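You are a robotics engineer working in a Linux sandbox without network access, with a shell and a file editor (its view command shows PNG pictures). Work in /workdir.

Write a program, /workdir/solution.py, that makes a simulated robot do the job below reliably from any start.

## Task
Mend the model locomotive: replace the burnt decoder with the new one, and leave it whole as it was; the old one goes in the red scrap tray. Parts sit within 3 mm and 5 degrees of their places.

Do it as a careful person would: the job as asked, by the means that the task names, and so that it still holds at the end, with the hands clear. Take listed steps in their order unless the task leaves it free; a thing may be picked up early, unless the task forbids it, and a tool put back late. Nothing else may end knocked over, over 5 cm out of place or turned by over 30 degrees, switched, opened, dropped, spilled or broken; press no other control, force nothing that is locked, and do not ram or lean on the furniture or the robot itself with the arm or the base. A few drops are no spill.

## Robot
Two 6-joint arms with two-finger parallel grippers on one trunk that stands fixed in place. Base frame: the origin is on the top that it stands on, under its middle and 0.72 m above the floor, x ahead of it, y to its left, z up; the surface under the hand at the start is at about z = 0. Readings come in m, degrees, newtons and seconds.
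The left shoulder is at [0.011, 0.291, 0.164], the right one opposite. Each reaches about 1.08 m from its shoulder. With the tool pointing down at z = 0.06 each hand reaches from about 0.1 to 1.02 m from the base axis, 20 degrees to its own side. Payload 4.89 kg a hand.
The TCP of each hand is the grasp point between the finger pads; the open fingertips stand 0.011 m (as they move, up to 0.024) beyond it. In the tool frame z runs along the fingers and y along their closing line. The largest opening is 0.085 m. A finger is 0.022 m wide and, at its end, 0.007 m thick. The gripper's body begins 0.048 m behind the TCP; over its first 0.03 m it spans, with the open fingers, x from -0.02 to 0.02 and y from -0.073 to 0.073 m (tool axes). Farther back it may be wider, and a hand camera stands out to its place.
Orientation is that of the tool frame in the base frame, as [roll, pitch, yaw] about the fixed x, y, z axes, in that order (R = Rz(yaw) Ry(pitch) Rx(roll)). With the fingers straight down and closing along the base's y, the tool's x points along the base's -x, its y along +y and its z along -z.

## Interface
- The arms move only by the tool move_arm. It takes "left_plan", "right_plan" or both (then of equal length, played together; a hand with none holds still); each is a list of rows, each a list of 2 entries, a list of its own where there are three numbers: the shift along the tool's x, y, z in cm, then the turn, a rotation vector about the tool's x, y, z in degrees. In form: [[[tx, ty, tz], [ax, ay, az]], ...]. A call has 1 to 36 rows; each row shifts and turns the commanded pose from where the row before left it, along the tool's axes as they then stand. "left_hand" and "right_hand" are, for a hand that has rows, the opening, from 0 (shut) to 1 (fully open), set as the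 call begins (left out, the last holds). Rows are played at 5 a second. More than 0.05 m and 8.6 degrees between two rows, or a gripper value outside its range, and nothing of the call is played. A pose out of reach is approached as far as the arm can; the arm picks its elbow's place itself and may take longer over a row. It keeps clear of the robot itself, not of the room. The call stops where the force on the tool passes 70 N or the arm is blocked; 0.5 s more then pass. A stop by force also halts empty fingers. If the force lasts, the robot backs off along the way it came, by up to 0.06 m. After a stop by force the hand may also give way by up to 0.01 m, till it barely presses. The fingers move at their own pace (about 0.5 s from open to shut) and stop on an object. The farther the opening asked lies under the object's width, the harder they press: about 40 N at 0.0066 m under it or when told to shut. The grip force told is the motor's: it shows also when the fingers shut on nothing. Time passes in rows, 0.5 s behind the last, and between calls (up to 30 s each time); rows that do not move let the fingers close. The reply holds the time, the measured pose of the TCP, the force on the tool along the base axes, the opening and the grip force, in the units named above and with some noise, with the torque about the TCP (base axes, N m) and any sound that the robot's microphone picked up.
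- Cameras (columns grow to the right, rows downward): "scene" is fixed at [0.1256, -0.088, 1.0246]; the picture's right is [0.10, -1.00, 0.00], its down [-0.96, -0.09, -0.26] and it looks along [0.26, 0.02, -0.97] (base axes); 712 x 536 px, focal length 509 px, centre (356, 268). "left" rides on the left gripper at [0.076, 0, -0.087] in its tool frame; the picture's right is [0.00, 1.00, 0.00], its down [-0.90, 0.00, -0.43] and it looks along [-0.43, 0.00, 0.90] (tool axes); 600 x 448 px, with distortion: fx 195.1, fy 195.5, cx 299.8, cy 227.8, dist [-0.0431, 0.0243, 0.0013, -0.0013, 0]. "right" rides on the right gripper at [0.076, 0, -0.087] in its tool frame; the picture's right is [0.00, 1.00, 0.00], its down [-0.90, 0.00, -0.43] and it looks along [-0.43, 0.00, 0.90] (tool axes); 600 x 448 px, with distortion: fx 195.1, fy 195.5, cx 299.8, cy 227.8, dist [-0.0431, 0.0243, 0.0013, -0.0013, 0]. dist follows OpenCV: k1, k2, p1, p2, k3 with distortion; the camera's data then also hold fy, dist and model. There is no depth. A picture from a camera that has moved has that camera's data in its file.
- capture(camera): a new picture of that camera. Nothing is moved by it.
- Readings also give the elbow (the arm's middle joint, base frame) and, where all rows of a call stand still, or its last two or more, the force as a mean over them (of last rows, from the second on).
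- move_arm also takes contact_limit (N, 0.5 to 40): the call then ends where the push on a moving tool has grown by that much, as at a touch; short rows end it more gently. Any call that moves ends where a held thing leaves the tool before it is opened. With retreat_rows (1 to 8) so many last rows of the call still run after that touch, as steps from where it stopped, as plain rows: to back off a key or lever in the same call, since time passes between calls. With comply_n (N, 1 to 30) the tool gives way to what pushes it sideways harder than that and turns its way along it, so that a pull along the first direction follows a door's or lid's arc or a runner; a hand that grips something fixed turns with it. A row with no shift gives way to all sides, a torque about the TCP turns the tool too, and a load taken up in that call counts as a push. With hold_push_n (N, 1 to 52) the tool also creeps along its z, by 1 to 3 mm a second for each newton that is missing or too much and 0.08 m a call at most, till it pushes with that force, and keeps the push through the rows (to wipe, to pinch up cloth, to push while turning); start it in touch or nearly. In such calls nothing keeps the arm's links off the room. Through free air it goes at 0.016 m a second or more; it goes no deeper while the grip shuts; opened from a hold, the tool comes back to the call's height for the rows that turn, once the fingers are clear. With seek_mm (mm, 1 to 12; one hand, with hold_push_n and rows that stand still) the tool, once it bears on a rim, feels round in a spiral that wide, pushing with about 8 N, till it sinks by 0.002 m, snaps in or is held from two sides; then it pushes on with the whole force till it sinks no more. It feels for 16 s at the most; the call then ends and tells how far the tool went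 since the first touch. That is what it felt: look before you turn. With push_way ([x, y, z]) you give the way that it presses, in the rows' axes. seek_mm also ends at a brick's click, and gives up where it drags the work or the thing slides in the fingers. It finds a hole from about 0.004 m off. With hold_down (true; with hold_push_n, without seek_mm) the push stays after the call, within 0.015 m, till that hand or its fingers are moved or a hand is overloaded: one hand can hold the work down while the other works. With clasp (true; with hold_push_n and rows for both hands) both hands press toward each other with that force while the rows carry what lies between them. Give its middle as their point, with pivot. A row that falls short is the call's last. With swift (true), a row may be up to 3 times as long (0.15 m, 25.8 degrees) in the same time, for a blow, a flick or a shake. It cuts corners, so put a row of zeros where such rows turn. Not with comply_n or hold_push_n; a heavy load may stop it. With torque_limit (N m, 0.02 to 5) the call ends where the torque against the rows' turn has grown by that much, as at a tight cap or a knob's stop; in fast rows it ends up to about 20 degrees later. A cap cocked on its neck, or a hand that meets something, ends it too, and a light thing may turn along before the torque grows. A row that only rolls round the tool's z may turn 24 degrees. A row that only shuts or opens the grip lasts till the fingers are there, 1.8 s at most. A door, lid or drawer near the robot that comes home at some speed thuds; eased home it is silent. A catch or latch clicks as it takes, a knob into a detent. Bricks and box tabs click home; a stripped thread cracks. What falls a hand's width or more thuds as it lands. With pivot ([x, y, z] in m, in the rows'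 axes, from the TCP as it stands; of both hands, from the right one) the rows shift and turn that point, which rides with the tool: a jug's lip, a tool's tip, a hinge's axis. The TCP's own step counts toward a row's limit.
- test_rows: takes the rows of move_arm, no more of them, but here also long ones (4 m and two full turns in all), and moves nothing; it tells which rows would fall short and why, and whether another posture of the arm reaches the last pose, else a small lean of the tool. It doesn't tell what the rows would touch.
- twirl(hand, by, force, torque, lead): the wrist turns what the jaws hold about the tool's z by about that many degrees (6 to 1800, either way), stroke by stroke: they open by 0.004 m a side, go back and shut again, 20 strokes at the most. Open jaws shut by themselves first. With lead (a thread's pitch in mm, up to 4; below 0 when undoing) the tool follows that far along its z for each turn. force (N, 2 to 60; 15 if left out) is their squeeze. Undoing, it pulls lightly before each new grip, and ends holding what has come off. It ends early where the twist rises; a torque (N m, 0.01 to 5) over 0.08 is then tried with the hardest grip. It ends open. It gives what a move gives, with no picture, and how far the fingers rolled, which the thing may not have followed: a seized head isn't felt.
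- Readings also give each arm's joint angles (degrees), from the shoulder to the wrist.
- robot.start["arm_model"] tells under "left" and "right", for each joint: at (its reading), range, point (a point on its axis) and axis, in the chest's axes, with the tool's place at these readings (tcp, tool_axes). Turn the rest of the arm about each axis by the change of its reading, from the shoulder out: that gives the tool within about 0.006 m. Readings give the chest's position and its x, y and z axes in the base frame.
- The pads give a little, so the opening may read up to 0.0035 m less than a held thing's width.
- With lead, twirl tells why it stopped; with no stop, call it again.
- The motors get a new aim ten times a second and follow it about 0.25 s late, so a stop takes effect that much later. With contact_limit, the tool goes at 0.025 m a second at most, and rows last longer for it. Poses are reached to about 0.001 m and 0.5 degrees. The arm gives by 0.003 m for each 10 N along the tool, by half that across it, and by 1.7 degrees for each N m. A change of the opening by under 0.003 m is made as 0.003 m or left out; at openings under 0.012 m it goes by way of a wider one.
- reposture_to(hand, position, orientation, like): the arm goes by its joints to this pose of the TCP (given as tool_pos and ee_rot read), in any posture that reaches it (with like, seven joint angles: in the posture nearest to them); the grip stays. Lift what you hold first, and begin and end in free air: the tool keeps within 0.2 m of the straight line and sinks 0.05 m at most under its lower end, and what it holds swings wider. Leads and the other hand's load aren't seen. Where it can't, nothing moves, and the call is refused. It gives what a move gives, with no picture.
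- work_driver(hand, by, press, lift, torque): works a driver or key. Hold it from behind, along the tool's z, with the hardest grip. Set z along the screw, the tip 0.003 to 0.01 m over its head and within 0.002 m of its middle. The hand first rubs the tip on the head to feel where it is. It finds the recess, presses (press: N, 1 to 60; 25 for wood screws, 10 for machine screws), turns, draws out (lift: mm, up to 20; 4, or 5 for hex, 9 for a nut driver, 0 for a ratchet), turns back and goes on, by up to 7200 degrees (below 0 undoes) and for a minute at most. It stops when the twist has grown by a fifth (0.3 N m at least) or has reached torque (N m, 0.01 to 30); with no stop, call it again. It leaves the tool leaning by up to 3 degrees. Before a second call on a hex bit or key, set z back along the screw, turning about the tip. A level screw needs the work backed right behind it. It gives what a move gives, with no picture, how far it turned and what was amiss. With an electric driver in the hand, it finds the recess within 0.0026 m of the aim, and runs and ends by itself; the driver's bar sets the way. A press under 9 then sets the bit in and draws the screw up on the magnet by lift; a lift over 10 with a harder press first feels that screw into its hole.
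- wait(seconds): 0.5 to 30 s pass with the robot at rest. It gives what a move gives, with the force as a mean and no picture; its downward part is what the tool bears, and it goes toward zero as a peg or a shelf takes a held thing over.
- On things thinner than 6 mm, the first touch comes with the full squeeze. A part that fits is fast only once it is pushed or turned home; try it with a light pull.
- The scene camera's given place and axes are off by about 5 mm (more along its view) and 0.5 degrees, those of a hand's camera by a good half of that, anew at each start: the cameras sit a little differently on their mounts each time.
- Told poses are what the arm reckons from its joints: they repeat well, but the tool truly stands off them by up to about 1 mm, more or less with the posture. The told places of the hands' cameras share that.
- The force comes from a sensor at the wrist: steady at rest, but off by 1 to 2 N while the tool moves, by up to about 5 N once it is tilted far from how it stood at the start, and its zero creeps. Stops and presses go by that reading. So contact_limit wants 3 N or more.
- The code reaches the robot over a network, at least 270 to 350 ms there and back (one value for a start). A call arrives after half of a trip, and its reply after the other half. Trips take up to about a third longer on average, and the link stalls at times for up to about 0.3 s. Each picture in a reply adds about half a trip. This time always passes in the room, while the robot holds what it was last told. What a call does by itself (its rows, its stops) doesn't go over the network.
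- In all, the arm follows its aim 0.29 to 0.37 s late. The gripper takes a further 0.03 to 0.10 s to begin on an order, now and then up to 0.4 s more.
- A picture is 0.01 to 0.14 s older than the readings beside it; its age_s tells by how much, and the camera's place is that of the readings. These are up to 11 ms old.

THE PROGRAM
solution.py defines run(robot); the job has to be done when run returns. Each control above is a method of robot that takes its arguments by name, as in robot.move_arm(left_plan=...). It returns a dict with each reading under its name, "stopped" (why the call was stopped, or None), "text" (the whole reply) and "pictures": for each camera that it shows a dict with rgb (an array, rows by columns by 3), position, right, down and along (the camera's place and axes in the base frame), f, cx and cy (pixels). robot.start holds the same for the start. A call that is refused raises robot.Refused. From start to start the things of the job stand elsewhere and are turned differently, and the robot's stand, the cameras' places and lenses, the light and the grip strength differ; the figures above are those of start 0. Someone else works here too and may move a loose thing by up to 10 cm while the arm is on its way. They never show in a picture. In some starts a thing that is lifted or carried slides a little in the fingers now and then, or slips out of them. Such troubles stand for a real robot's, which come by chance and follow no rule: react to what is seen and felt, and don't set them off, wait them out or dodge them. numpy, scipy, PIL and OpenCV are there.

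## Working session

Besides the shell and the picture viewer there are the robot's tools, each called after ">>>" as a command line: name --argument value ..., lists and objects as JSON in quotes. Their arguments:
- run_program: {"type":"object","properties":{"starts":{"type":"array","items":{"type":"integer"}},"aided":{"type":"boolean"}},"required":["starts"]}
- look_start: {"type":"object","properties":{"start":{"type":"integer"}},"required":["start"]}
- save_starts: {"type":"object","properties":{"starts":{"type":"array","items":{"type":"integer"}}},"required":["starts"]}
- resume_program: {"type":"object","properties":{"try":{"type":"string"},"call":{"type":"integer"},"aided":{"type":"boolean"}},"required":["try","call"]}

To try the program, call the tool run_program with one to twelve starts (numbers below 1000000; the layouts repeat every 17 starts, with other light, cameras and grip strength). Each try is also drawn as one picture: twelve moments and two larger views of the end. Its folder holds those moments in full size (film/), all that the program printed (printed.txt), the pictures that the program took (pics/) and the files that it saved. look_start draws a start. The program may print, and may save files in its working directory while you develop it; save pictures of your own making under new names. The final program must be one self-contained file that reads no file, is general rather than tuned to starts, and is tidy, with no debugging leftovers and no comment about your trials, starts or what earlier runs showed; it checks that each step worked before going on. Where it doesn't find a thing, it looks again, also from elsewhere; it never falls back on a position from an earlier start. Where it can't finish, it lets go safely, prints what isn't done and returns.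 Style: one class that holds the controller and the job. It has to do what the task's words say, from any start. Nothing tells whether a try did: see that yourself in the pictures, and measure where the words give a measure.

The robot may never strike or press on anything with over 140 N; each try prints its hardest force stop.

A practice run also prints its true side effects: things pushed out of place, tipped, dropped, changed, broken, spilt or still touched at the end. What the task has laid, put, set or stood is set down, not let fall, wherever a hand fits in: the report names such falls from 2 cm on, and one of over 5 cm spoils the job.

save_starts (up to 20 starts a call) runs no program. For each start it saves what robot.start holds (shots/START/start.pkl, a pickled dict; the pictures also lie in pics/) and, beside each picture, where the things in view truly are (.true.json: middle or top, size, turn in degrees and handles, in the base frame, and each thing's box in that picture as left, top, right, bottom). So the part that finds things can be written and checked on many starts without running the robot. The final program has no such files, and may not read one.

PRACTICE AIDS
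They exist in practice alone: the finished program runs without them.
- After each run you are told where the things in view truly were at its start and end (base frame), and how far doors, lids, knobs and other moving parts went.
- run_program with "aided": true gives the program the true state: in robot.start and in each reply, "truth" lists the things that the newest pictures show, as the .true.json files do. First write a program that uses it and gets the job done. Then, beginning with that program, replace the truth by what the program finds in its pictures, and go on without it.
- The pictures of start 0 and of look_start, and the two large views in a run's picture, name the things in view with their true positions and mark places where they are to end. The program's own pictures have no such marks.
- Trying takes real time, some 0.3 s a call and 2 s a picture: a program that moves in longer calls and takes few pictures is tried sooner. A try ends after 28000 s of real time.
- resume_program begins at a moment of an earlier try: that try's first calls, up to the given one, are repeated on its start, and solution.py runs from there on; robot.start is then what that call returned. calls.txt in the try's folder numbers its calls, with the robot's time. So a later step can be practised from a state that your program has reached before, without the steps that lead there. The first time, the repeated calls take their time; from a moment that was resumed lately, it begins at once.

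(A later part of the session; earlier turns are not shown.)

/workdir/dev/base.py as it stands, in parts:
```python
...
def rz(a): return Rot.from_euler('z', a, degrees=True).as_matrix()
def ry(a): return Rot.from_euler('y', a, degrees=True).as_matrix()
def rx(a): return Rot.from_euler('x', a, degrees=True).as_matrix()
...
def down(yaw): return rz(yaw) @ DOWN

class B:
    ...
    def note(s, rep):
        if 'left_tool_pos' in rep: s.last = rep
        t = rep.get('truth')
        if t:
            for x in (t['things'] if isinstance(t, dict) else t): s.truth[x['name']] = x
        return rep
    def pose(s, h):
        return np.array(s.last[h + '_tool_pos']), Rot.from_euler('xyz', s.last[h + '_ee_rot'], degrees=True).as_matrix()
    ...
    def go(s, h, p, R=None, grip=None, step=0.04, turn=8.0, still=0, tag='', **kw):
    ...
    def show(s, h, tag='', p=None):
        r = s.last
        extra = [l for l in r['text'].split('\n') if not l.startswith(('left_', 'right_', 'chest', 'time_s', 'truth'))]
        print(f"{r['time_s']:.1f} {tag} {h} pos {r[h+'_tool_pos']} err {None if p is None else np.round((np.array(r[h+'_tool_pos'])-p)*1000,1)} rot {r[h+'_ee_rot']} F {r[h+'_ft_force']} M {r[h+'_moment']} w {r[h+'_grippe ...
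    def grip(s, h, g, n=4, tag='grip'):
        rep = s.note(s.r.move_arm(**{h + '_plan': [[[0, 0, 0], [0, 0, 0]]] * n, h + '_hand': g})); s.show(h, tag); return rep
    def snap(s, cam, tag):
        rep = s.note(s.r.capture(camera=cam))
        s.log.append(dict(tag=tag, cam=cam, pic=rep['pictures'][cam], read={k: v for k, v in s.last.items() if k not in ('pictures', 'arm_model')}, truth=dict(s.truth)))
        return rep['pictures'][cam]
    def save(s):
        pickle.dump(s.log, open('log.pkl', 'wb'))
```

```bash
cd /workdir; ls runs runs/002_start0 runs/002_start0/*/; grep -v "^{\|^\[" runs/002_start0/printed.txt | cut -c1-260; cat runs/002_start0/calls.txt | cut -c1-150 | head -8
```

```text
runs:
002_start0

runs/002_start0:
calls.txt
film
film.png
log.pkl
pics
printed.txt
solution.py

runs/002_start0/film/:
00_0s.png
01_7s.png
02_7s.png
03_14s.png
04_19s.png
05_19s.png
06_25s.png
07_25s.png
08_28s.png
09_31s.png
10_31s.png
11_32s.png

runs/002_start0/pics/:
000_left.json
000_left.png
000_right.json
000_right.png
000_scene.json
000_scene.png
003_left.json
003_left.png
004_left.json
004_left.png
007_left.json
007_left.png
009_left.json
009_left.png
011_left.json
011_left.png
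014_left.json
014_left.png
025_left.json
025_left.png
026_scene.json
026_scene.png
028_left.json
028_left.png
029_scene.json
029_scene.png
1.3  left pos [0.6162, 0.0677, 0.3298] err [ 0.  -0.2 -0.2] rot [180.0, 0.1, -180.0] F [-0.4, -0.1, 0.0] M [0.01, -0.06, -0.02] w 0.0851 gf 0.0 J [20.6, 21.0, 0.0, 67.4, 88.5, 90.0, 20.7] stop None pics [] ["left joints allow a turn about the tool's z of: [190
4.1  left pos [0.2935, -0.0447, 0.2998] err [-0.5  0.3 -0.2] rot [179.9, 0.2, -180.0] F [0.1, 0.2, 0.2] M [-0.03, 0.02, 0.01] w 0.0851 gf 0.1 J [48.5, 1.8, 0.0, 95.1, 97.0, 90.2, 48.5] stop None pics [] ["left joints allow a turn about the tool's z of: [220.0,
dict_keys(['stopped', 'text', 'taken', 'truth', 'pictures']) taken
7.4  left pos [0.2947, -0.0452, 0.1999] err [ 0.7 -0.2 -0.1] rot [-179.7, -0.1, 126.1] F [-0.1, -0.2, -0.4] M [0.03, -0.02, 0.01] w 0.0851 gf 0.1 J [48.2, 5.3, 0.0, 106.4, 111.6, 89.7, -5.7] stop None pics [] ["left joints allow a turn about the tool's z of: [
9.4  left pos [0.2938, -0.0449, 0.1304] err [-0.2  0.1  0.4] rot [179.9, -0.1, 126.1] F [0.3, -0.5, -0.3] M [0.08, 0.04, 0.03] w 0.0851 gf 0.0 J [48.5, 9.8, 0.0, 112.6, 122.4, 90.2, -5.4] stop None pics [] ["left joints allow a turn about the tool's z of: [170
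11.2  left pos [0.294, -0.0452, 0.0801] err [ 0.  -0.2  0.1] rot [179.8, -0.1, 126.1] F [0.4, 0.8, -0.2] M [-0.11, 0.06, 0.02] w 0.0593 gf 0.1 J [48.5, 14.3, 0.0, 116.1, 130.3, 90.2, -5.4] stop None pics [] ["left joints allow a turn about the tool's z of: [17
13.9 grip left pos [0.2939, -0.0453, 0.0802] err None rot [179.9, 0.0, 125.7] F [0.4, 0.7, -0.6] M [-0.11, 0.06, 0.01] w 0.0399 gf 40.0 J [48.5, 14.3, 0.0, 116.1, 130.3, 90.1, -5.8] stop None pics [] ["left joints allow a turn about the tool's z of: [170.0, -1
16.0 pull left pos [0.2937, -0.0454, 0.0812] err None rot [179.9, 0.0, 125.7] F [0.0, 0.4, 0.6] M [-0.06, 0.04, -0.01] w 0.0399 gf 39.6 J [48.5, 14.1, 0.0, 116.0, 130.2, 90.1, -5.8] stop None pics [] ["left joints allow a turn about the tool's z of: [170.0, -1
17.6 pull left pos [0.2938, -0.0455, 0.0827] err None rot [179.9, 0.0, 125.7] F [-0.1, 0.5, -0.6] M [-0.08, -0.02, -0.01] w 0.0399 gf 39.9 J [48.5, 14.0, 0.0, 116.0, 130.0, 90.1, -5.8] stop None pics [] ["left joints allow a turn about the tool's z of: [170.0,
19.1 pull left pos [0.2939, -0.0452, 0.0843] err None rot [179.9, 0.0, 125.7] F [-0.3, 0.2, -0.7] M [-0.03, -0.05, -0.01] w 0.0399 gf 39.8 J [48.5, 13.8, 0.0, 115.9, 129.7, 90.1, -5.8] stop None pics [] ["left joints allow a turn about the tool's z of: [170.0,
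20.7 pull left pos [0.2937, -0.0453, 0.0858] err None rot [179.9, 0.0, 125.7] F [0.0, 0.0, -0.8] M [-0.01, 0.0, -0.02] w 0.0399 gf 40.2 J [48.5, 13.7, 0.0, 115.8, 129.5, 90.1, -5.8] stop None pics [] ["left joints allow a turn about the tool's z of: [170.0, -1
22.3 pull left pos [0.2938, -0.0454, 0.0871] err None rot [179.9, 0.0, 125.7] F [0.5, 0.0, -0.9] M [0.0, 0.08, -0.01] w 0.0399 gf 40.5 J [48.5, 13.6, 0.0, 115.7, 129.2, 90.1, -5.8] stop None pics [] ["left joints allow a turn about the tool's z of: [170.0, -18
23.9 pull left pos [0.2938, -0.0452, 0.0885] err None rot [179.9, 0.0, 125.7] F [0.5, 0.3, -1.1] M [-0.05, 0.08, -0.01] w 0.0399 gf 40.1 J [48.5, 13.4, 0.0, 115.6, 129.0, 90.1, -5.8] stop None pics [] ["left joints allow a turn about the tool's z of: [170.0, -
25.5 pull left pos [0.2938, -0.0455, 0.0903] err None rot [179.9, 0.0, 125.7] F [0.2, 0.4, -1.0] M [-0.07, 0.04, -0.01] w 0.0399 gf 39.7 J [48.5, 13.3, 0.0, 115.5, 128.8, 90.1, -5.8] stop None pics [] ["left joints allow a turn about the tool's z of: [170.0, -
27.1 pull left pos [0.2937, -0.0454, 0.0916] err None rot [179.9, 0.0, 125.7] F [0.0, 0.1, -1.0] M [-0.02, 0.0, -0.01] w 0.0399 gf 39.8 J [48.5, 13.2, 0.0, 115.4, 128.5, 90.1, -5.8] stop None pics [] ["left joints allow a turn about the tool's z of: [170.0, -1
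30.5  left pos [0.2941, -0.0451, 0.1601] err [ 0.1 -0.1  0.1] rot [179.9, 0.1, 126.2] F [0.2, 0.5, -0.9] M [-0.08, 0.03, -0.02] w 0.0399 gf 39.6 J [48.4, 7.6, 0.0, 110.3, 118.0, 90.1, -5.4] stop None pics [] ["left joints allow a turn about the tool's z of: [1
1 1.3 s move_arm
2 4.1 s move_arm
3 4.4 s capture
4 4.9 s capture
5 7.4 s move_arm
6 7.8 s capture
7 9.4 s move_arm
8 9.7 s capture
```

```bash
cd /workdir; cat > dev/mont.py <<'EOF'
import sys
from PIL import Image, ImageDraw
def mont(files, out, cols=3, crop=None, scale=1.0):
    ims=[]
    for f in files:
        im = Image.open(f).convert('RGB') if isinstance(f,str) else Image.fromarray(f)
        if crop: im=im.crop(crop)
        if scale!=1: im=im.resize((int(im.width*scale),int(im.height*scale)),Image.BICUBIC)
        if isinstance(f,str): ImageDraw.Draw(im).text((3,3),'/'.join(f.split('/')[-3::2]),fill=(255,255,0))
        ims.append(im)
    w=max(i.width for i in ims);h=max(i.height for i in ims)
    M=Image.new('RGB',(w*min(cols,len(ims)),h*((len(ims)+cols-1)//cols)))
    for j,im in enumerate(ims): M.paste(im,((j%cols)*w,(j//cols)*h))
    M.save(out)
if __name__=='__main__':
    import argparse
    a=argparse.ArgumentParser(); a.add_argument('files',nargs='+'); a.add_argument('-o',default='/tmp/a.png'); a.add_argument('-c',type=int,default=3); a.add_argument('-s',type=float,default=1); a.add_argument('--crop')
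    a=a.parse_args(); mont(a.files,a.o,a.c,tuple(map(int,a.crop.split(','))) if a.crop else None,a.s)
EOF
P=runs/002_start0/pics; python3 dev/mont.py $P/003_left.png $P/007_left.png $P/009_left.png $P/011_left.png $P/014_left.png $P/028_left.png
```

```text
(no output)
```

View /tmp/a.png

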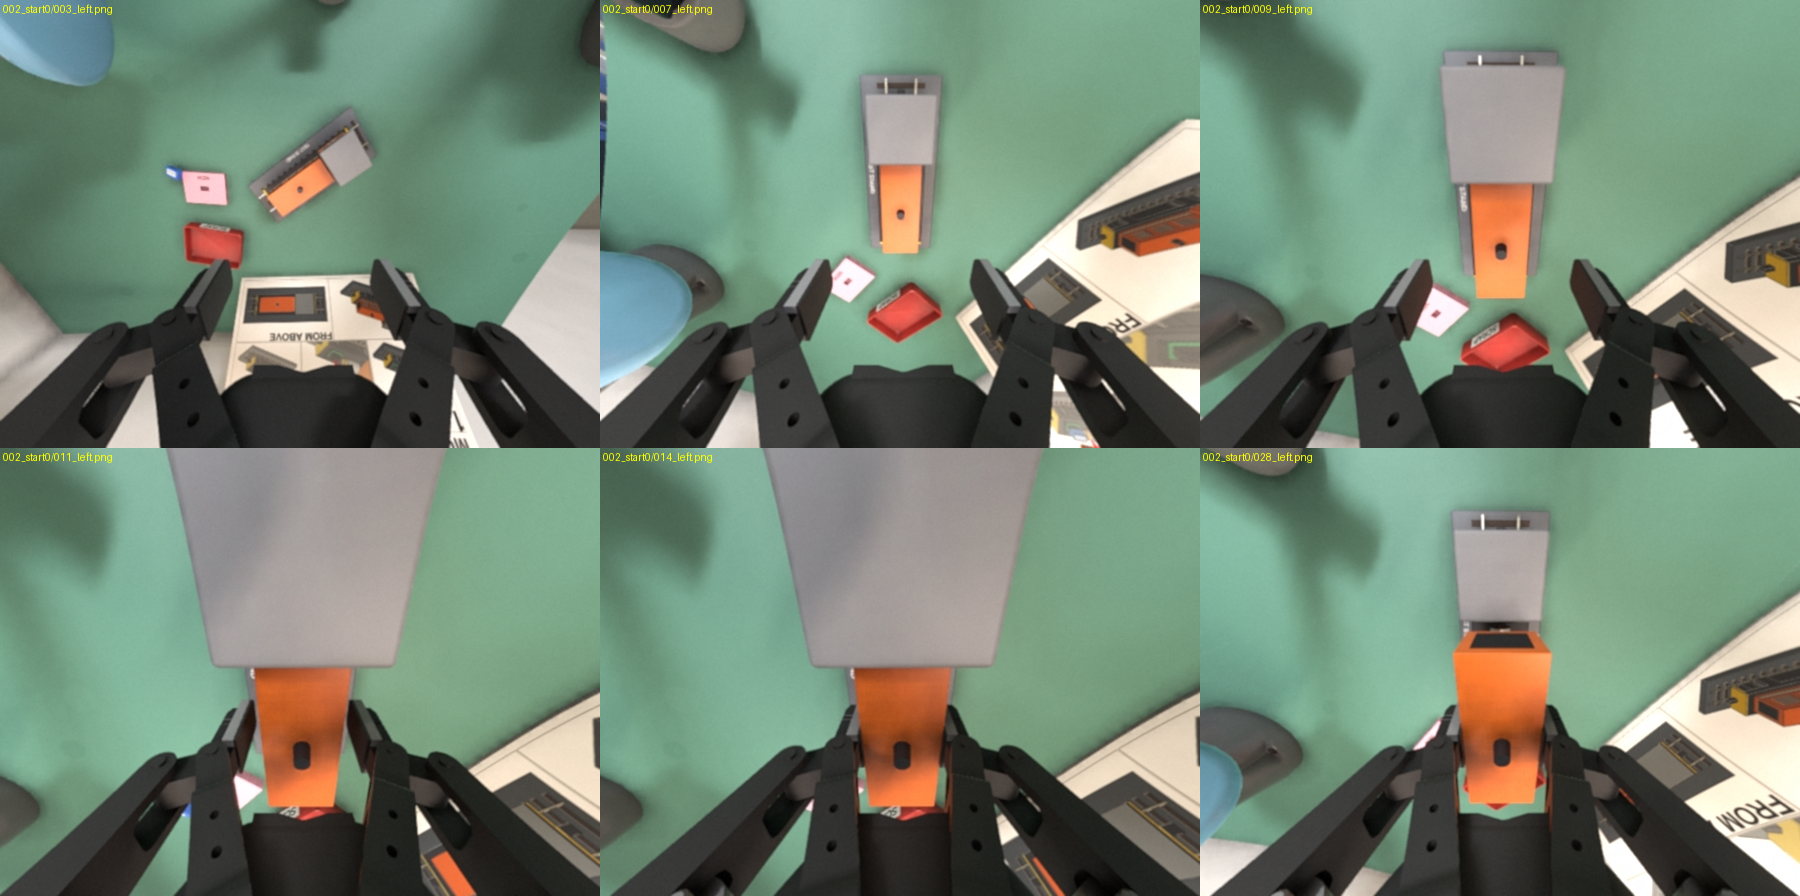

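```bash
cd /workdir && sed -i "s/if not l.startswith(('left_', 'right_', 'chest', 'time_s', 'truth'))/if not l.startswith(('left', 'right', 'chest', 'time_s', 'truth'))/; s/ pics {list(r.get('pictures',{}))}//" dev/base.py && cat > dev/e2.py <<'EOF'
def look(b,h,target,yaw,tilt,dist,tag,side=0):
    # camera looks at target from dist, tool tilted about own y
    R = down(yaw) @ ry(tilt) @ rx(side)
    al = R @ np.array([-0.43*0.5,0,0.95]); al/=np.linalg.norm(al)
    cam = np.array(target) - al*dist
    p = cam - R @ np.array([0.076,0,-0.087])
    b.go(h,p,R,tag=tag); b.snap(h,tag)
def run(robot):
    b = B(robot)
    T = b.truth
    h = 'left'
    c = np.array(T['engine hood']['centre']); yaw = T['engine hood']['yaw']
    u = rz(yaw)[:,0]
    try:
        p,R = b.pose(h)
        b.go(h, [p[0],p[1],0.33])
        b.go(h, [c[0], c[1], 0.30], down(0))
        b.go(h, [c[0], c[1], 0.13], down(yaw)); 
        b.go(h, [c[0], c[1], 0.08], down(yaw), grip=0.7)
        b.grip(h, 0.0)
        b.go(h, [c[0], c[1], 0.16], down(yaw), step=0.02)
        b.go(h, [0.3, 0.2, 0.16], down(yaw))
        b.go(h, [0.3, 0.2, 0.04], down(yaw))
        b.go(h, [0.3, 0.2, 0.02], down(yaw), contact_limit=4, step=0.002)
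        b.grip(h, 0.8)
        b.go(h, [0.3, 0.2, 0.16], down(yaw)); b.snap(h,'hooddown')
        d = c + u*0.023; d[2]=0.064
        b.go(h, [d[0],d[1],0.16], down(yaw), grip=1.0); b.snap(h,'old')
        print(T['burnt decoder'])
        b.go(h, d+u*0.04+[0,0,0.03], down(yaw)); b.snap(h,'old near')
        b.go(h, [d[0],d[1],0.16], down(yaw))
        b.go(h, [d[0],d[1],0.16], down(yaw+90)); 
        look(b,h,d,yaw+90,25,0.14,'old side')
        b.go(h, [d[0],d[1],0.16], down(yaw+90)); 
        b.go(h, [d[0],d[1],0.16], down(yaw)); 
        d = np.array(T['burnt decoder']['centre'])
        b.go(h, d+[0,0,0.04], down(yaw), grip=0.4)
        b.go(h, d+[0,0,0.018], down(yaw), contact_limit=4); b.snap(h,'at old')
        b.grip(h,0.0); b.snap(h,'old gripped')
        for i in range(10):
            rep = b.note(robot.move_arm(left_plan=[[[0,0,-0.12],[0,0,0]]]+[[[0,0,0],[0,0,0]]]*2)); b.show(h,'pull')
        b.snap(h,'pulled')
        print(T['burnt decoder'], T['locomotive chassis'])
        b.go(h, d+[0,0,0.06], down(yaw)); b.snap(h,'old up')
        # look with the right hand
        b.go(h, [0.35,-0.12,0.2], down(yaw))
        b.go(h, [0.38,0.12,0.2], down(-90))
        g='right'
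        b.go(g, [0.4,-0.3,0.3], down(0))
        b.go(g, [d[0],d[1],0.2], down(yaw+180)); b.snap(g,'socket')
        b.go(g, d-u*0.03+[0,0,0.07], down(yaw+180)); b.snap(g,'socket near')
        b.go(g, d+u*0.0+[0,0,0.025], down(yaw+180)); b.snap(g,'socket near2')
        b.go(g, [d[0],d[1],0.2], down(yaw+180))
        b.go(g, [d[0],d[1],0.2], down(yaw+90))
        v = rz(yaw+90)[:,0]
        b.go(g, d+v*0.05+[0,0,0.0], down(yaw+90)) if False else None
        look(b,g,d-[0,0,0.008],yaw+90,-10,0.12,'socket side')
        b.go(g, [d[0],d[1],0.2], down(yaw+90))
        n = np.array(T['new decoder']['centre'])
        b.go(g, [n[0]+0.05,n[1],0.2], down(0))
        look(b,g,n,0,0,0.125,'new')
    finally:
        b.save()
EOF
cat dev/base.py dev/e2.py > solution.py
```

```text
(no output)
```

>>> run_program --starts '[0]' --aided true

```text
start 0: the program ran to its end; ended at 93 s after 57 calls; force stops 0; side effects: loco burnt is still touched; picture: runs/003_start0/film.png
truly, at the start (base frame, m): locomotive chassis middle [0.28, -0.026, 0.056], turned -54.0 degrees; new decoder middle [0.282, -0.28, 0.011], turned 72.0 degrees; engine hood middle [0.294, -0.045, 0.077], turned -54.0 degrees; loco scrap top [0.44, -0.233, 0.004], turned -101.0 degrees; locomotive leaflet middle [0.625, 0.025, 0.133], turned -88.0 degrees; red scrap tray middle [0.44, -0.233, 0.013], turned -101.0 degrees; decoder holder middle [0.312, -0.23, 0.006], turned -94.0 degrees
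truly, at the end (base frame, m): locomotive chassis middle [0.28, -0.026, 0.056], turned -54.0 degrees; new decoder middle [0.282, -0.28, 0.011], turned 72.0 degrees; engine hood middle [0.301, 0.2, 0.025], turned -55.0 degrees; burnt decoder middle [0.38, 0.12, 0.182], turned -90.0 degrees; loco scrap top [0.44, -0.233, 0.004], turned -101.0 degrees; decoder holder middle [0.312, -0.23, 0.006], turned -94.0 degrees; red scrap tray middle [0.44, -0.233, 0.013], turned -101.0 degrees; locomotive leaflet middle [0.625, 0.025, 0.133], turned -88.0 degrees
op stopped in row 3 (right hand): the arm was blocked (upper arm on something outside); the commanded pose is now the measured one ['the right upper arm leant on something, up to 38 N', 'hardest press of base, trunk or arm so far: 67 N', 'stops so far: 3', 'stopped in row 3 (right hand): the arm was blocked (upper arm on something outside); the commanded pose is now the measured one']
82.8  right pos [0.3091, -0.0645, 0.141] err [  2.1  -0.5 -59. ] rot [-179.7, 0.2, -60.8] F [-1.1, 0.4, 0.5] M [-0.03, -0.14, 0.04] w 0.0851 gf 0.1 J [36.9, -3.0, 0.0, 124.6, 122.0, 89.9, -82.3] stop stopped in row 4 (right hand): the arm was blocked (upper arm on something outside); the commanded pose is now the measured one ['the right upper arm leant on something, up to 80 N', 'hardest press of base, trunk or arm so far: 80 N', 'stops so far: 4', 'stopped in row 4 (right hand): the arm was blocked (upper arm on something outside); the commanded pose is now the measured one']
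85.9 socket side right pos [0.3419, -0.0378, 0.0931] err [-0.3  0.6 -1.1] rot [-179.8, 9.9, -142.8] F [-0.4, 0.4, 1.1] M [-0.07, -0.04, 0.01] w 0.0851 gf 0.2 J [37.3, 4.7, 0.0, 129.5, 144.0, 90.2, 0.1] stop None ['the right upper arm leant on something, up to 11 N', 'hardest press of base, trunk or arm so far: 80 N', 'stops so far: 4']
87.9  right pos [0.3244, -0.0512, 0.1489] err [ 17.4  12.8 -51.1] rot [179.9, 5.3, -143.4] F [-0.5, 1.1, 0.7] M [-0.15, -0.05, -0.01] w 0.0851 gf 0.0 J [37.2, -2.8, 0.0, 124.8, 127.3, 89.9, 0.6] stop stopped in row 3 (right hand): the arm was blocked (upper arm on something outside); the commanded pose is now the measured one ['the right upper arm leant on something, up to 57 N', 'hardest press of base, trunk or arm so far: 80 N', 'stops so far: 5', 'stopped in row 3 (right hand): the arm was blocked (upper arm on something outside); the commanded pose is now the measured one']
90.1  right pos [0.3314, -0.2794, 0.1998] err [-0.6  0.6 -0.2] rot [179.5, 0.0, -180.0] F [-0.3, 1.3, 0.7] M [-0.19, -0.03, 0.01] w 0.0851 gf 0.0 J [0.9, -29.2, 0.0, 133.0, 103.8, 89.5, 0.9] stop None ['the right upper arm leant on something, up to 68 N', 'hardest press of base, trunk or arm so far: 80 N', 'stops so far: 5']
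91.9 new right pos [0.3313, -0.2816, 0.0466] err [ 0.9 -1.6  0.7] rot [-179.7, -0.1, 180.0] F [-0.5, 0.8, 0.4] M [-0.11, -0.08, 0.02] w 0.0851 gf 0.1 J [1.1, -12.1, 0.0, 149.9, 137.8, 90.3, 1.1] stop None ['hardest press of base, trunk or arm so far: 80 N', 'stops so far: 5']
```

```bash
cd /workdir; cat runs/003_start0/printed.txt | cut -c1-215 | sed -n 4,48p;  ls runs/003_start0/pics/*.png
```

```text
7.9  left pos [0.2937, -0.0448, 0.0798] err [-0.3  0.2 -0.2] rot [179.8, -0.1, 126.1] F [0.1, -0.1, 0.2] M [0.01, 0.02, 0.02] w 0.0593 gf 0.1 J [48.5, 14.3, 0.0, 116.1, 130.3, 90.2, -5.4] stop None []
10.1 grip left pos [0.2934, -0.045, 0.0803] err None rot [179.8, 0.0, 126.1] F [-0.5, -1.1, 0.6] M [0.05, 0.0, 0.0] w 0.0399 gf 39.4 J [48.5, 14.2, 0.0, 116.2, 130.3, 90.2, -5.4] stop None []
11.8  left pos [0.2947, -0.0449, 0.1595] err [ 0.7  0.1 -0.5] rot [179.8, 0.0, 126.1] F [0.3, -0.2, -0.8] M [0.02, 0.05, -0.01] w 0.0399 gf 40.3 J [48.4, 7.7, 0.0, 110.2, 117.9, 90.2, -5.4] stop None ['heard: pop']
14.2  left pos [0.2999, 0.1988, 0.1592] err [-0.1 -1.2 -0.8] rot [180.0, 0.0, 126.1] F [0.8, 0.1, -0.2] M [-0.02, 0.1, 0.0] w 0.0399 gf 40.2 J [18.4, -22.4, 0.0, 135.8, 113.3, 90.0, -35.5] stop None []
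15.8  left pos [0.3003, 0.2004, 0.0409] err [0.3 0.4 0.9] rot [180.0, -0.1, 126.1] F [0.3, -0.2, 0.0] M [0.02, 0.06, 0.01] w 0.0399 gf 40.1 J [18.2, -7.0, 0.0, 147.6, 140.6, 90.1, -35.8] stop None []
18.5  left pos [0.3007, 0.2004, 0.028] err [0.7 0.4 8. ] rot [179.9, -0.1, 125.5] F [0.3, -0.3, 0.1] M [0.02, -0.02, 0.02] w 0.0399 gf 39.6 J [18.1, -4.4, 0.0, 148.5, 144.1, 90.1, -36.3] stop stopped in row 9 (left 
20.5 grip left pos [0.3007, 0.2003, 0.0279] err None rot [180.0, -0.1, 125.6] F [0.0, -0.4, -0.1] M [0.06, 0.0, 0.02] w 0.0676 gf 0.0 J [18.1, -4.4, 0.0, 148.5, 144.1, 90.1, -36.3] stop None []
22.3  left pos [0.2997, 0.2004, 0.1603] err [-0.3  0.4  0.3] rot [-179.9, 0.2, 126.0] F [0.1, 0.2, -0.4] M [-0.03, 0.02, -0.02] w 0.0676 gf 0.0 J [18.0, -22.9, 0.0, 135.9, 113.1, 89.8, -36.1] stop None []
25.1  left pos [0.3076, -0.0634, 0.1587] err [ 0.1  0.2 -1.3] rot [-180.0, -0.1, 125.9] F [-0.1, -0.1, -0.2] M [0.01, 0.0, 0.0] w 0.0851 gf 0.1 J [48.6, 10.7, 0.0, 106.7, 117.4, 90.0, -5.5] stop None []
{'name': 'burnt decoder', 'centre': [0.307, -0.064, 0.064], 'size': [0.03, 0.018, 0.018], 'yaw': -54.0, 'tilt': 0, 'foot_top_z': [0.055, 0.073]}
27.1  left pos [0.331, -0.0965, 0.095] err [-0.  -0.5  1. ] rot [-179.8, 0.0, 125.9] F [0.4, 0.3, 0.2] M [-0.06, 0.07, 0.0] w 0.0851 gf 0.2 J [49.0, 20.2, 0.0, 104.9, 125.1, 89.9, -5.1] stop None []
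29.0  left pos [0.308, -0.0631, 0.1598] err [ 0.5  0.5 -0.2] rot [180.0, 0.2, 126.3] F [0.1, 0.0, -0.4] M [-0.01, 0.02, -0.01] w 0.0851 gf 0.1 J [48.6, 10.5, 0.0, 106.9, 117.6, 90.0, -5.1] stop None []
32.4  left pos [0.3073, -0.0634, 0.1594] err [-0.2  0.2 -0.6] rot [179.9, 0.0, -144.2] F [0.3, 0.7, -0.1] M [-0.12, 0.05, -0.01] w 0.0851 gf 0.0 J [48.6, 10.6, 0.0, 106.7, 117.3, 90.0, 84.5] stop None []
34.1 old side left pos [0.3572, -0.0281, 0.0913] err [-0.3 -0.8  1.5] rot [-179.8, -25.0, -144.1] F [0.3, 0.5, -0.1] M [-0.06, 0.04, 0.03] w 0.0851 gf 0.2 J [31.3, 16.4, 0.0, 112.0, 118.4, 67.0, 65.1] stop None []
36.5  left pos [0.3079, -0.0636, 0.1594] err [ 0.4  0.  -0.6] rot [-179.9, 0.0, -143.9] F [0.0, 0.3, -1.0] M [-0.04, 0.0, -0.02] w 0.0851 gf 0.1 J [48.6, 10.6, 0.0, 106.8, 117.4, 90.0, 84.7] stop None []
39.9  left pos [0.3079, -0.0636, 0.1598] err [ 0.4  0.  -0.2] rot [179.9, -0.3, 126.0] F [0.0, -0.2, -0.4] M [0.02, 0.0, -0.01] w 0.0851 gf 0.1 J [48.7, 10.8, 0.0, 106.4, 116.9, 90.2, -5.3] stop None []
41.2  left pos [0.307, -0.0641, 0.1041] err [ 0.  -0.1  0.1] rot [179.8, -0.3, 126.1] F [0.3, -0.2, -0.7] M [0.02, 0.04, 0.0] w 0.0346 gf 0.1 J [48.8, 14.9, 0.0, 110.7, 125.3, 90.2, -5.1] stop None []
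43.1  left pos [0.3073, -0.0641, 0.0818] err [ 0.3 -0.1 -0.2] rot [-179.9, 0.2, 126.1] F [-0.1, 0.7, -0.2] M [-0.11, -0.01, 0.01] w 0.0346 gf 0.1 J [48.6, 16.7, 0.0, 112.5, 129.3, 89.9, -5.3] stop None []
45.6 grip left pos [0.3073, -0.0641, 0.0819] err None rot [-179.9, 0.2, 126.1] F [0.2, -0.1, 0.4] M [0.0, 0.0, 0.01] w 0.0179 gf 39.8 J [48.6, 16.7, 0.0, 112.5, 129.3, 89.9, -5.3] stop None ['heard: pop']
47.7 pull left pos [0.3073, -0.0641, 0.0832] err None rot [-179.9, 0.2, 126.1] F [0.3, -0.6, 0.5] M [0.07, 0.03, 0.0] w 0.0179 gf 39.8 J [48.6, 16.6, 0.0, 112.4, 129.2, 89.9, -5.3] stop None []
49.3 pull left pos [0.3072, -0.0641, 0.0844] err None rot [-179.9, 0.2, 126.1] F [0.3, -0.2, -0.7] M [0.02, 0.05, 0.0] w 0.0179 gf 40.0 J [48.6, 16.5, 0.0, 112.3, 129.0, 89.9, -5.3] stop None []
50.9 pull left pos [0.3072, -0.0643, 0.0859] err None rot [-179.9, 0.2, 126.1] F [0.1, 0.5, -0.5] M [-0.07, 0.02, 0.0] w 0.0179 gf 40.2 J [48.6, 16.3, 0.0, 112.2, 128.8, 89.9, -5.3] stop None []
52.5 pull left pos [0.3074, -0.0642, 0.0868] err None rot [-179.9, 0.2, 126.1] F [0.9, 0.2, -0.6] M [-0.03, 0.13, -0.01] w 0.0179 gf 39.7 J [48.6, 16.2, 0.0, 112.2, 128.6, 89.9, -5.3] stop None []
54.1 pull left pos [0.3074, -0.0642, 0.0877] err None rot [-179.9, 0.2, 126.1] F [0.1, -0.4, -1.0] M [0.06, 0.02, -0.01] w 0.0179 gf 40.0 J [48.6, 16.2, 0.0, 112.1, 128.5, 89.9, -5.3] stop None []
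55.7 pull left pos [0.3074, -0.0641, 0.0896] err None rot [-179.9, 0.2, 126.1] F [-0.3, -0.4, -0.8] M [0.05, -0.05, -0.02] w 0.0179 gf 39.7 J [48.6, 16.0, 0.0, 112.0, 128.2, 89.9, -5.3] stop None []
57.3 pull left pos [0.3073, -0.064, 0.0905] err None rot [-179.9, 0.2, 126.1] F [0.0, -0.3, -1.4] M [0.03, 0.0, -0.01] w 0.0179 gf 40.2 J [48.6, 15.9, 0.0, 111.9, 128.0, 89.9, -5.3] stop None []
58.9 pull left pos [0.3072, -0.0642, 0.0915] err None rot [-179.9, 0.2, 126.1] F [0.4, -0.4, -1.0] M [0.04, 0.06, 0.0] w 0.0179 gf 39.7 J [48.6, 15.8, 0.0, 111.9, 127.9, 89.9, -5.3] stop None []
60.5 pull left pos [0.3072, -0.0641, 0.0924] err None rot [-179.9, 0.2, 126.1] F [0.2, -0.3, -1.0] M [0.03, 0.03, -0.01] w 0.0179 gf 40.0 J [48.6, 15.7, 0.0, 111.8, 127.7, 89.9, -5.3] stop None []
62.1 pull left pos [0.3073, -0.0641, 0.0946] err None rot [-179.9, 0.2, 126.1] F [0.1, 0.0, -0.2] M [-0.01, 0.01, -0.01] w 0.0179 gf 39.8 J [48.6, 15.5, 0.0, 111.7, 127.4, 89.9, -5.3] stop None []
{'name': 'burnt decoder', 'centre': [0.307, -0.064, 0.077], 'size': [0.03, 0.018, 0.018], 'yaw': -54.0, 'tilt': 0, 'foot_top_z': [0.068, 0.086]} {'name': 'locomotive chassis', 'centre': [0.28, -0.026, 0.056], 'size'
63.8  left pos [0.307, -0.0633, 0.1235] err [ 0.   0.7 -0.5] rot [-179.9, 0.2, 126.1] F [0.1, 0.4, -1.3] M [-0.06, 0.01, -0.02] w 0.0179 gf 39.6 J [48.6, 13.0, 0.0, 109.9, 123.1, 89.9, -5.3] stop None []
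65.9  left pos [0.3494, -0.1207, 0.1997] err [-0.6 -0.7 -0.3] rot [179.8, -0.2, 125.6] F [-0.4, 0.4, -0.9] M [-0.07, -0.05, -0.02] w 0.0179 gf 39.9 J [49.3, 17.6, 0.0, 91.4, 108.8, 90.2, -5.1] stop None []
68.3  left pos [0.3798, 0.1206, 0.1996] err [-0.2  0.6 -0.4] rot [-179.7, 0.4, 90.3] F [-0.3, 0.2, -0.5] M [-0.01, -0.06, -0.01] w 0.0179 gf 39.5 J [25.0, -6.4, 0.0, 118.0, 111.5, 89.5, -64.7] stop None []
70.5  right pos [0.3995, -0.3, 0.2994] err [-0.5  0.  -0.6] rot [-179.8, 0.1, -179.9] F [-0.8, 1.2, 0.2] M [-0.13, -0.1, -0.01] w 0.0851 gf 0.1 J [-2.3, -21.7, 0.0, 114.3, 92.6, 90.1, -2.4] stop None []
74.7  right pos [0.3144, -0.0779, 0.2053] err [  7.4 -13.9   5.3] rot [179.7, 0.0, -61.5] F [-1.1, 1.3, 0.7] M [-0.17, -0.16, 0.0] w 0.0851 gf 0.0 J [35.0, -8.3, 0.0, 118.7, 110.0, 90.0, -83.4] stop stopped in row 1
76.3  right pos [0.3143, -0.0771, 0.2035] err [ 24.9 -37.4  69.5] rot [179.7, 0.1, -61.4] F [0.5, -0.2, 0.2] M [0.04, 0.06, 0.0] w 0.0851 gf 0.0 J [35.1, -8.1, 0.0, 118.8, 110.4, 89.9, -83.5] stop stopped in row 2 (
78.4  right pos [0.3072, -0.0641, 0.0886] err [ 0.2 -0.1 -0.4] rot [179.9, -0.2, -53.9] F [-0.4, 0.0, 0.1] M [0.01, -0.04, 0.01] w 0.0851 gf 0.1 J [37.3, 2.4, 0.0, 128.7, 130.9, 90.2, -88.8] stop None ['the right up
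80.4  right pos [0.3078, -0.0646, 0.1372] err [  0.8  -0.6 -62.8] rot [-179.7, 0.1, -53.9] F [-1.4, 0.9, 0.9] M [-0.11, -0.17, -0.01] w 0.0851 gf 0.1 J [37.0, -2.8, 0.0, 125.2, 122.7, 89.9, -89.0] stop stopped in ro
82.8  right pos [0.3091, -0.0645, 0.141] err [  2.1  -0.5 -59. ] rot [-179.7, 0.2, -60.8] F [-1.1, 0.4, 0.5] M [-0.03, -0.14, 0.04] w 0.0851 gf 0.1 J [36.9, -3.0, 0.0, 124.6, 122.0, 89.9, -82.3] stop stopped in row 
85.9 socket side right pos [0.3419, -0.0378, 0.0931] err [-0.3  0.6 -1.1] rot [-179.8, 9.9, -142.8] F [-0.4, 0.4, 1.1] M [-0.07, -0.04, 0.01] w 0.0851 gf 0.2 J [37.3, 4.7, 0.0, 129.5, 144.0, 90.2, 0.1] stop None ['t
87.9  right pos [0.3244, -0.0512, 0.1489] err [ 17.4  12.8 -51.1] rot [179.9, 5.3, -143.4] F [-0.5, 1.1, 0.7] M [-0.15, -0.05, -0.01] w 0.0851 gf 0.0 J [37.2, -2.8, 0.0, 124.8, 127.3, 89.9, 0.6] stop stopped in row 
90.1  right pos [0.3314, -0.2794, 0.1998] err [-0.6  0.6 -0.2] rot [179.5, 0.0, -180.0] F [-0.3, 1.3, 0.7] M [-0.19, -0.03, 0.01] w 0.0851 gf 0.0 J [0.9, -29.2, 0.0, 133.0, 103.8, 89.5, 0.9] stop None ['the right up
91.9 new right pos [0.3313, -0.2816, 0.0466] err [ 0.9 -1.6  0.7] rot [-179.7, -0.1, 180.0] F [-0.5, 0.8, 0.4] M [-0.11, -0.08, 0.02] w 0.0851 gf 0.1 J [1.1, -12.1, 0.0, 149.9, 137.8, 90.3, 1.1] stop None ['hardest 
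runs/003_start0/pics/000_left.png
runs/003_start0/pics/000_right.png
runs/003_start0/pics/000_scene.png
runs/003_start0/pics/015_left.png
runs/003_start0/pics/018_left.png
runs/003_start0/pics/020_left.png
runs/003_start0/pics/025_left.png
runs/003_start0/pics/031_left.png
runs/003_start0/pics/034_left.png
runs/003_start0/pics/047_left.png
runs/003_start0/pics/050_left.png
runs/003_start0/pics/057_right.png
runs/003_start0/pics/059_right.png
runs/003_start0/pics/061_right.png
runs/003_start0/pics/067_right.png
runs/003_start0/pics/072_right.png
```

View /workdir/runs/003_start0/film.png

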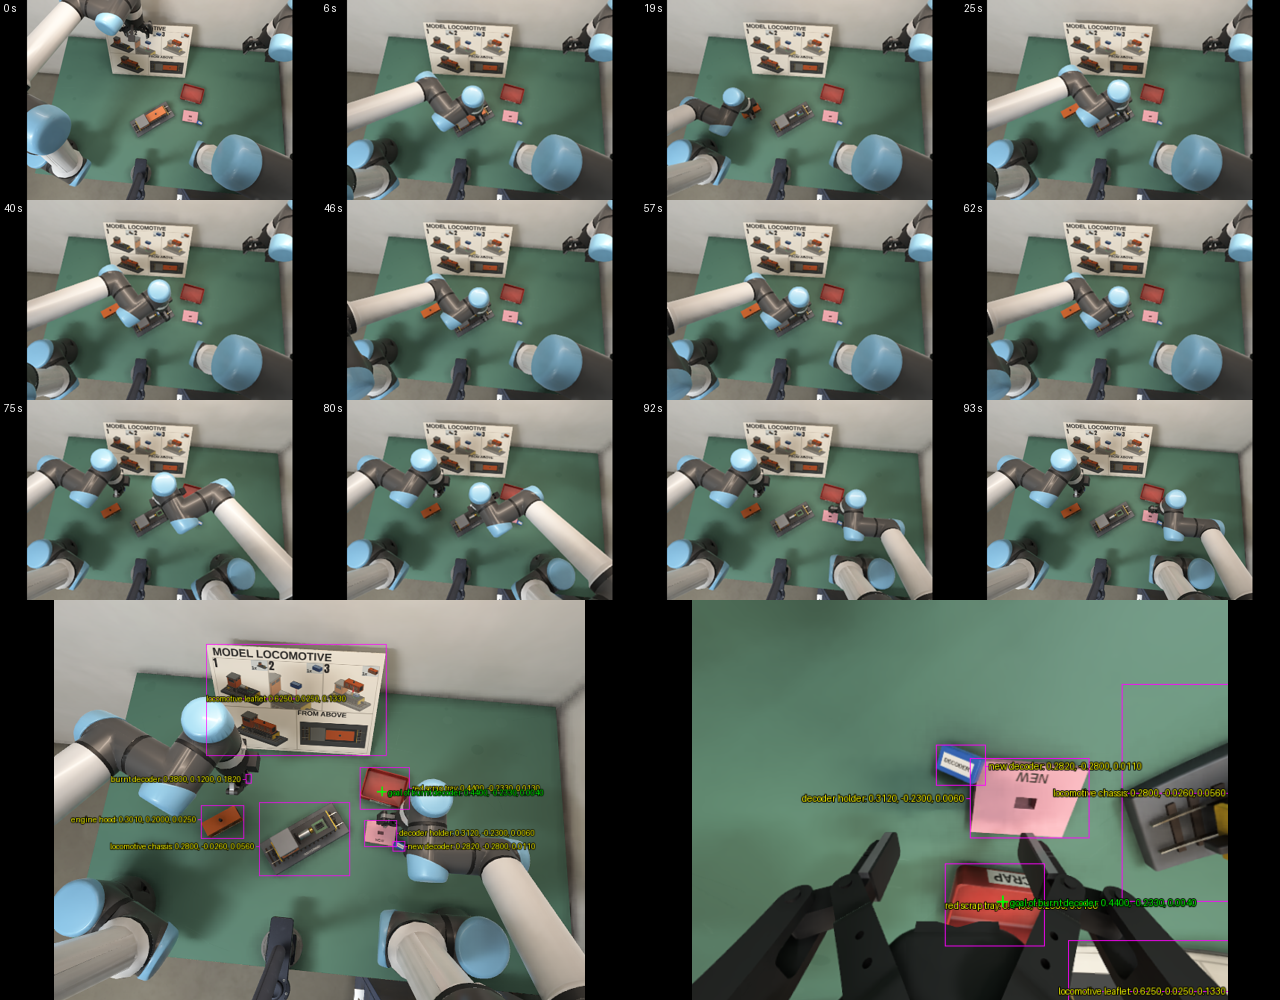

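```bash
cd /workdir; P=runs/003_start0/pics; python3 dev/mont.py $P/018_left.png $P/020_left.png $P/025_left.png $P/034_left.png $P/050_left.png $P/061_right.png $P/067_right.png $P/072_right.png $P/015_left.png --crop 190,130,410,330 -s 2.8
```

```text
(no output)
```

View /tmp/a.png

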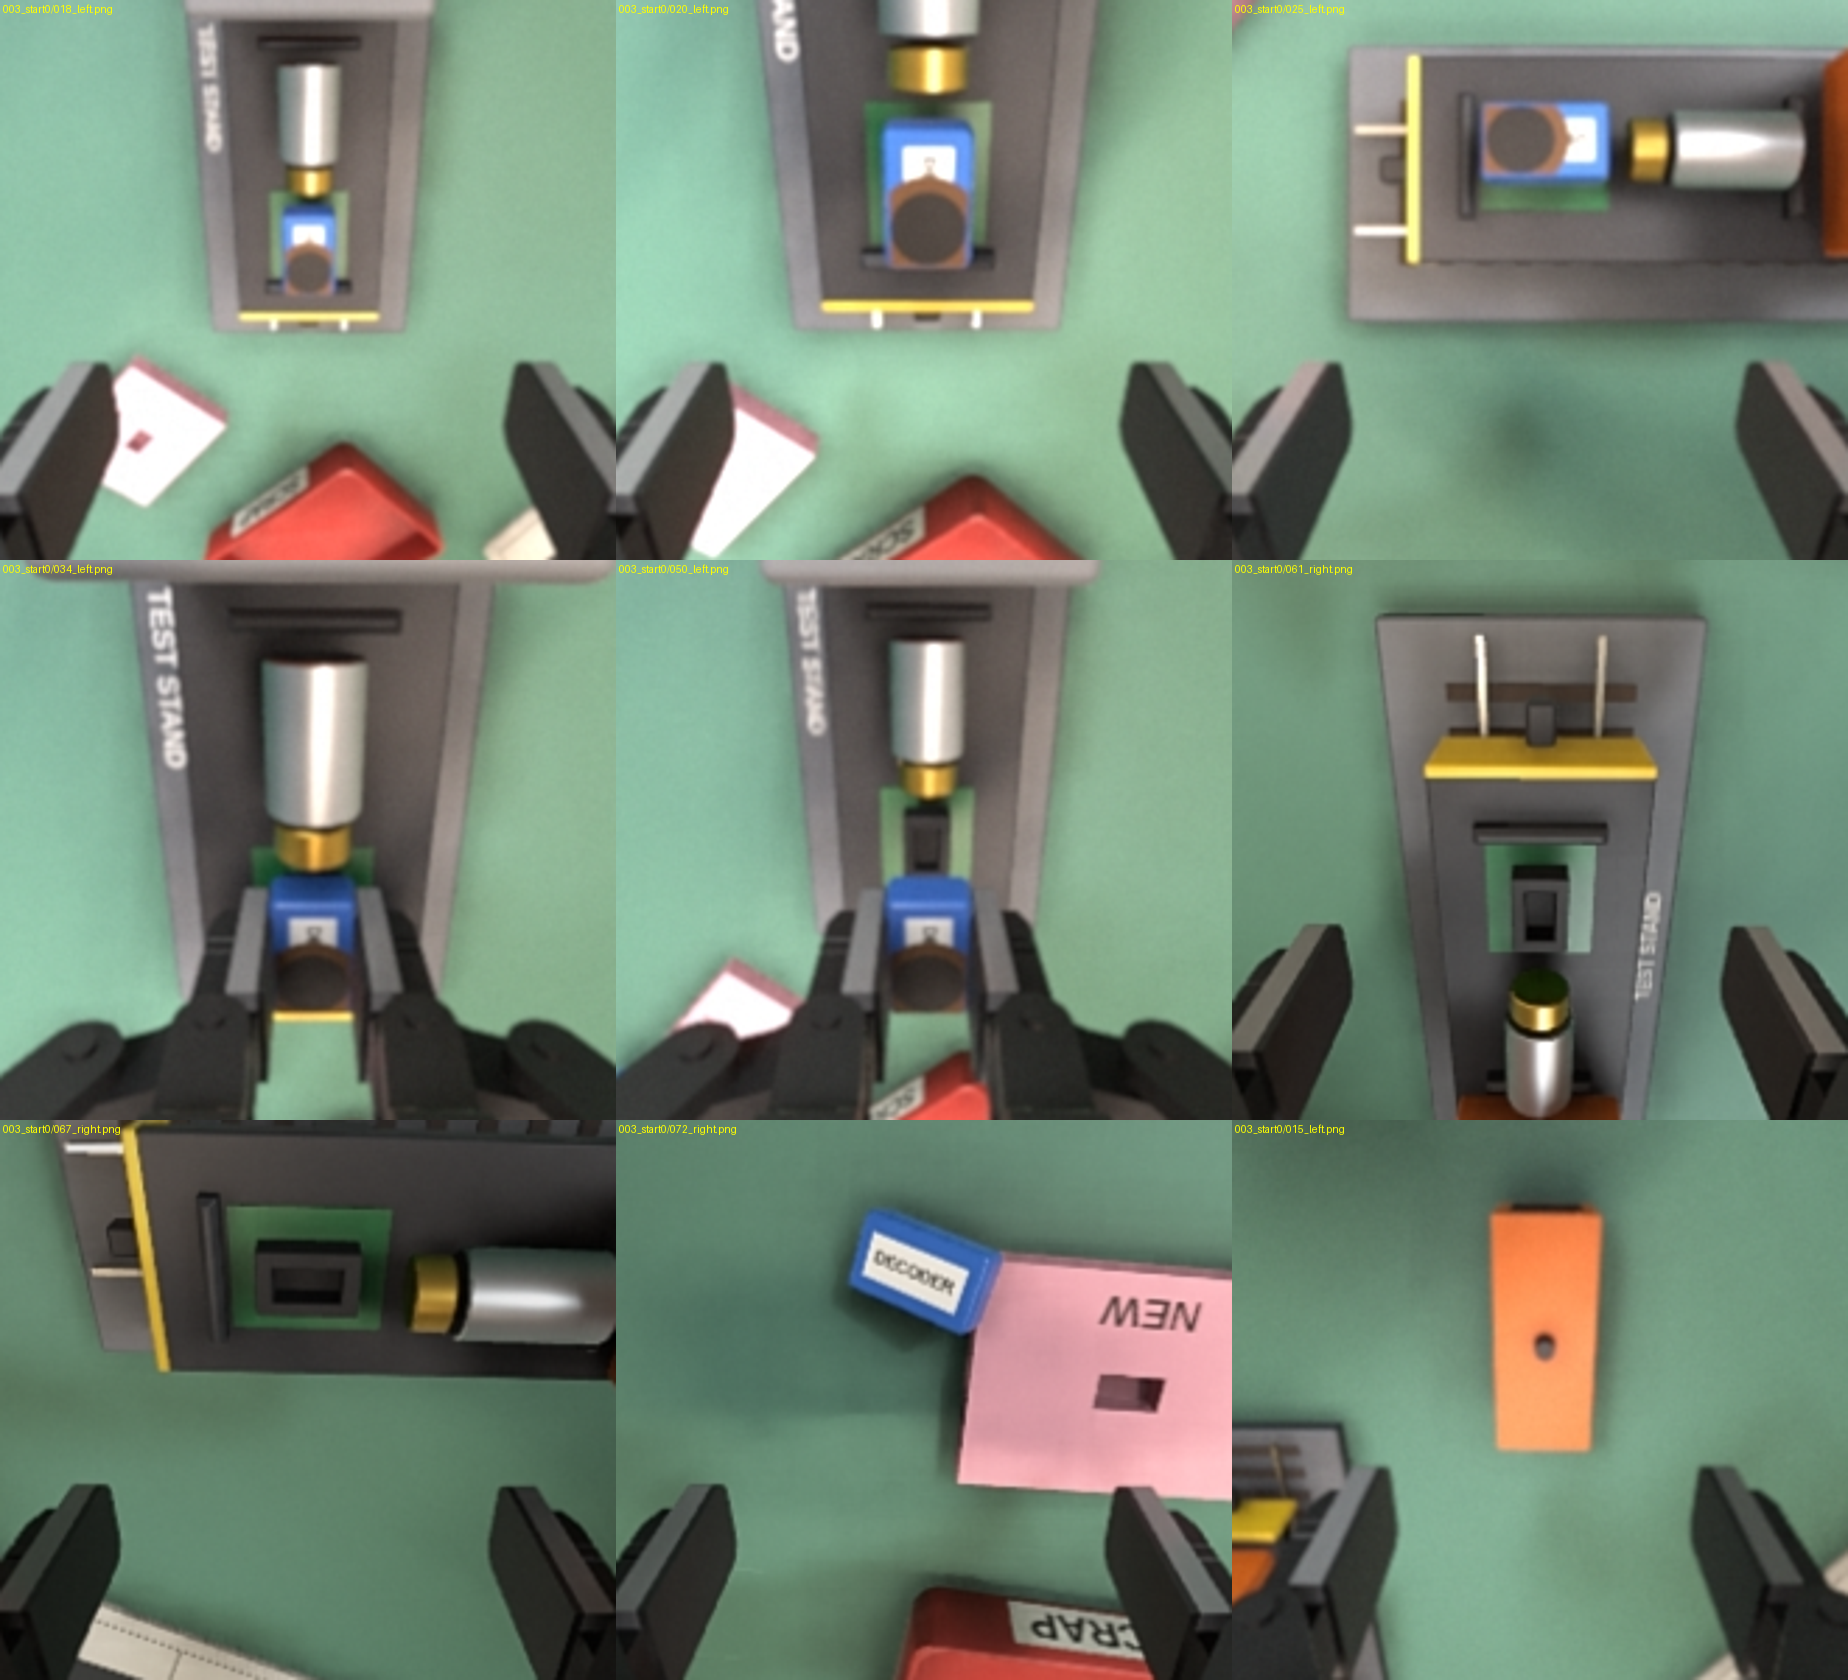

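```bash
cd /workdir && cat > dev/e3.py <<'EOF'
def run(robot):
    b = B(robot)
    b.show = lambda *a, **k: None
    def say(tag, ref):
        r = b.last; p,R = b.pose('left')
        extra = [l for l in r['text'].split('\n') if not l.startswith(('left', 'right', 'chest', 'time_s', 'truth'))]
        print(tag, np.round(rz(yaw).T@(p-ref)*1000,1), 'F', np.round(rz(yaw).T@r['left_ft_force'],1), r['left_gripper_width'], extra)
    T = b.truth
    h = 'left'
    c = np.array(T['engine hood']['centre']); yaw = T['engine hood']['yaw']
    u = rz(yaw)[:,0]; v = rz(yaw)[:,1]; Z=np.array([0,0,1.])
    try:
        p,R = b.pose(h)
        b.go(h, [p[0],p[1],0.33])
        b.go(h, [c[0], c[1], 0.30], down(0))
        b.go(h, [c[0], c[1], 0.13], down(yaw)); 
        b.go(h, [c[0], c[1], 0.085], down(yaw), grip=0.7)
        b.grip(h, 0.0); ph,Rh = b.pose(h); say('grip',ph)
        for k in range(4):
            b.go(h, ph+Z*0.0007*(k+1), Rh, still=2); say('pull',ph)
        for dx,dy in [(0,0),(1,0),(2,0),(0,1),(0,2),(3.5,0),(0,3.5)]:
            o=(u*dx+v*dy)/1000
            b.go(h, ph+Z*0.012+o, Rh, still=2); say('up',ph)
            b.go(h, ph-Z*0.004+o, Rh, step=0.001, contact_limit=5); say(f'hood {dx},{dy} touch',ph)
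            b.note(robot.move_arm(left_plan=[[[0,0,0],[0,0,0]]]*8, hold_push_n=15)); say('   push',ph)
            b.go(h, b.pose(h)[0]+Z*0.012, Rh, still=2); say('   lift',ph)
        b.go(h, [c[0], c[1], 0.16], down(yaw), step=0.02)
        b.go(h, [0.3, 0.2, 0.16], down(yaw))
        b.go(h, [0.3, 0.2, 0.04], down(yaw))
        b.go(h, [0.3, 0.2, 0.02], down(yaw), contact_limit=4, step=0.002)
        b.grip(h, 0.8)
        b.go(h, [0.3, 0.2, 0.16], down(yaw))
        d = c + u*0.023; d[2]=0.064
        b.go(h, [d[0],d[1],0.16], down(yaw), grip=1.0); b.snap(h,'old')
        d = np.array(T['burnt decoder']['centre']); print(T['locomotive chassis'])
        b.go(h, d+[0,0,0.04], down(yaw), grip=0.4)
        b.go(h, d+[0,0,0.018], down(yaw), contact_limit=4)
        b.grip(h,0.0); pd,Rd=b.pose(h); say('grip',pd)
        for dx,dy in [(0,0),(0.7,0),(1.4,0),(2.2,0),(-1.4,0),(0,0.7),(0,1.4),(0,2.2),(0,-1.4)]:
            o=(u*dx+v*dy)/1000
            b.go(h, pd+Z*0.012+o, Rd, still=2); say('up',pd)
            b.go(h, pd-Z*0.004+o, Rd, step=0.001, contact_limit=5); say(f'dec {dx},{dy} touch',pd)
            b.note(robot.move_arm(left_plan=[[[0,0,0],[0,0,0]]]*8, hold_push_n=15)); say('   push',pd)
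            b.go(h, b.pose(h)[0]+Z*0.012, Rd, still=2); say('   lift',pd)
            b.snap(h,'held')
    finally:
        b.save()
EOF
cat dev/base.py dev/e3.py > solution.py
```

```text
(no output)
```

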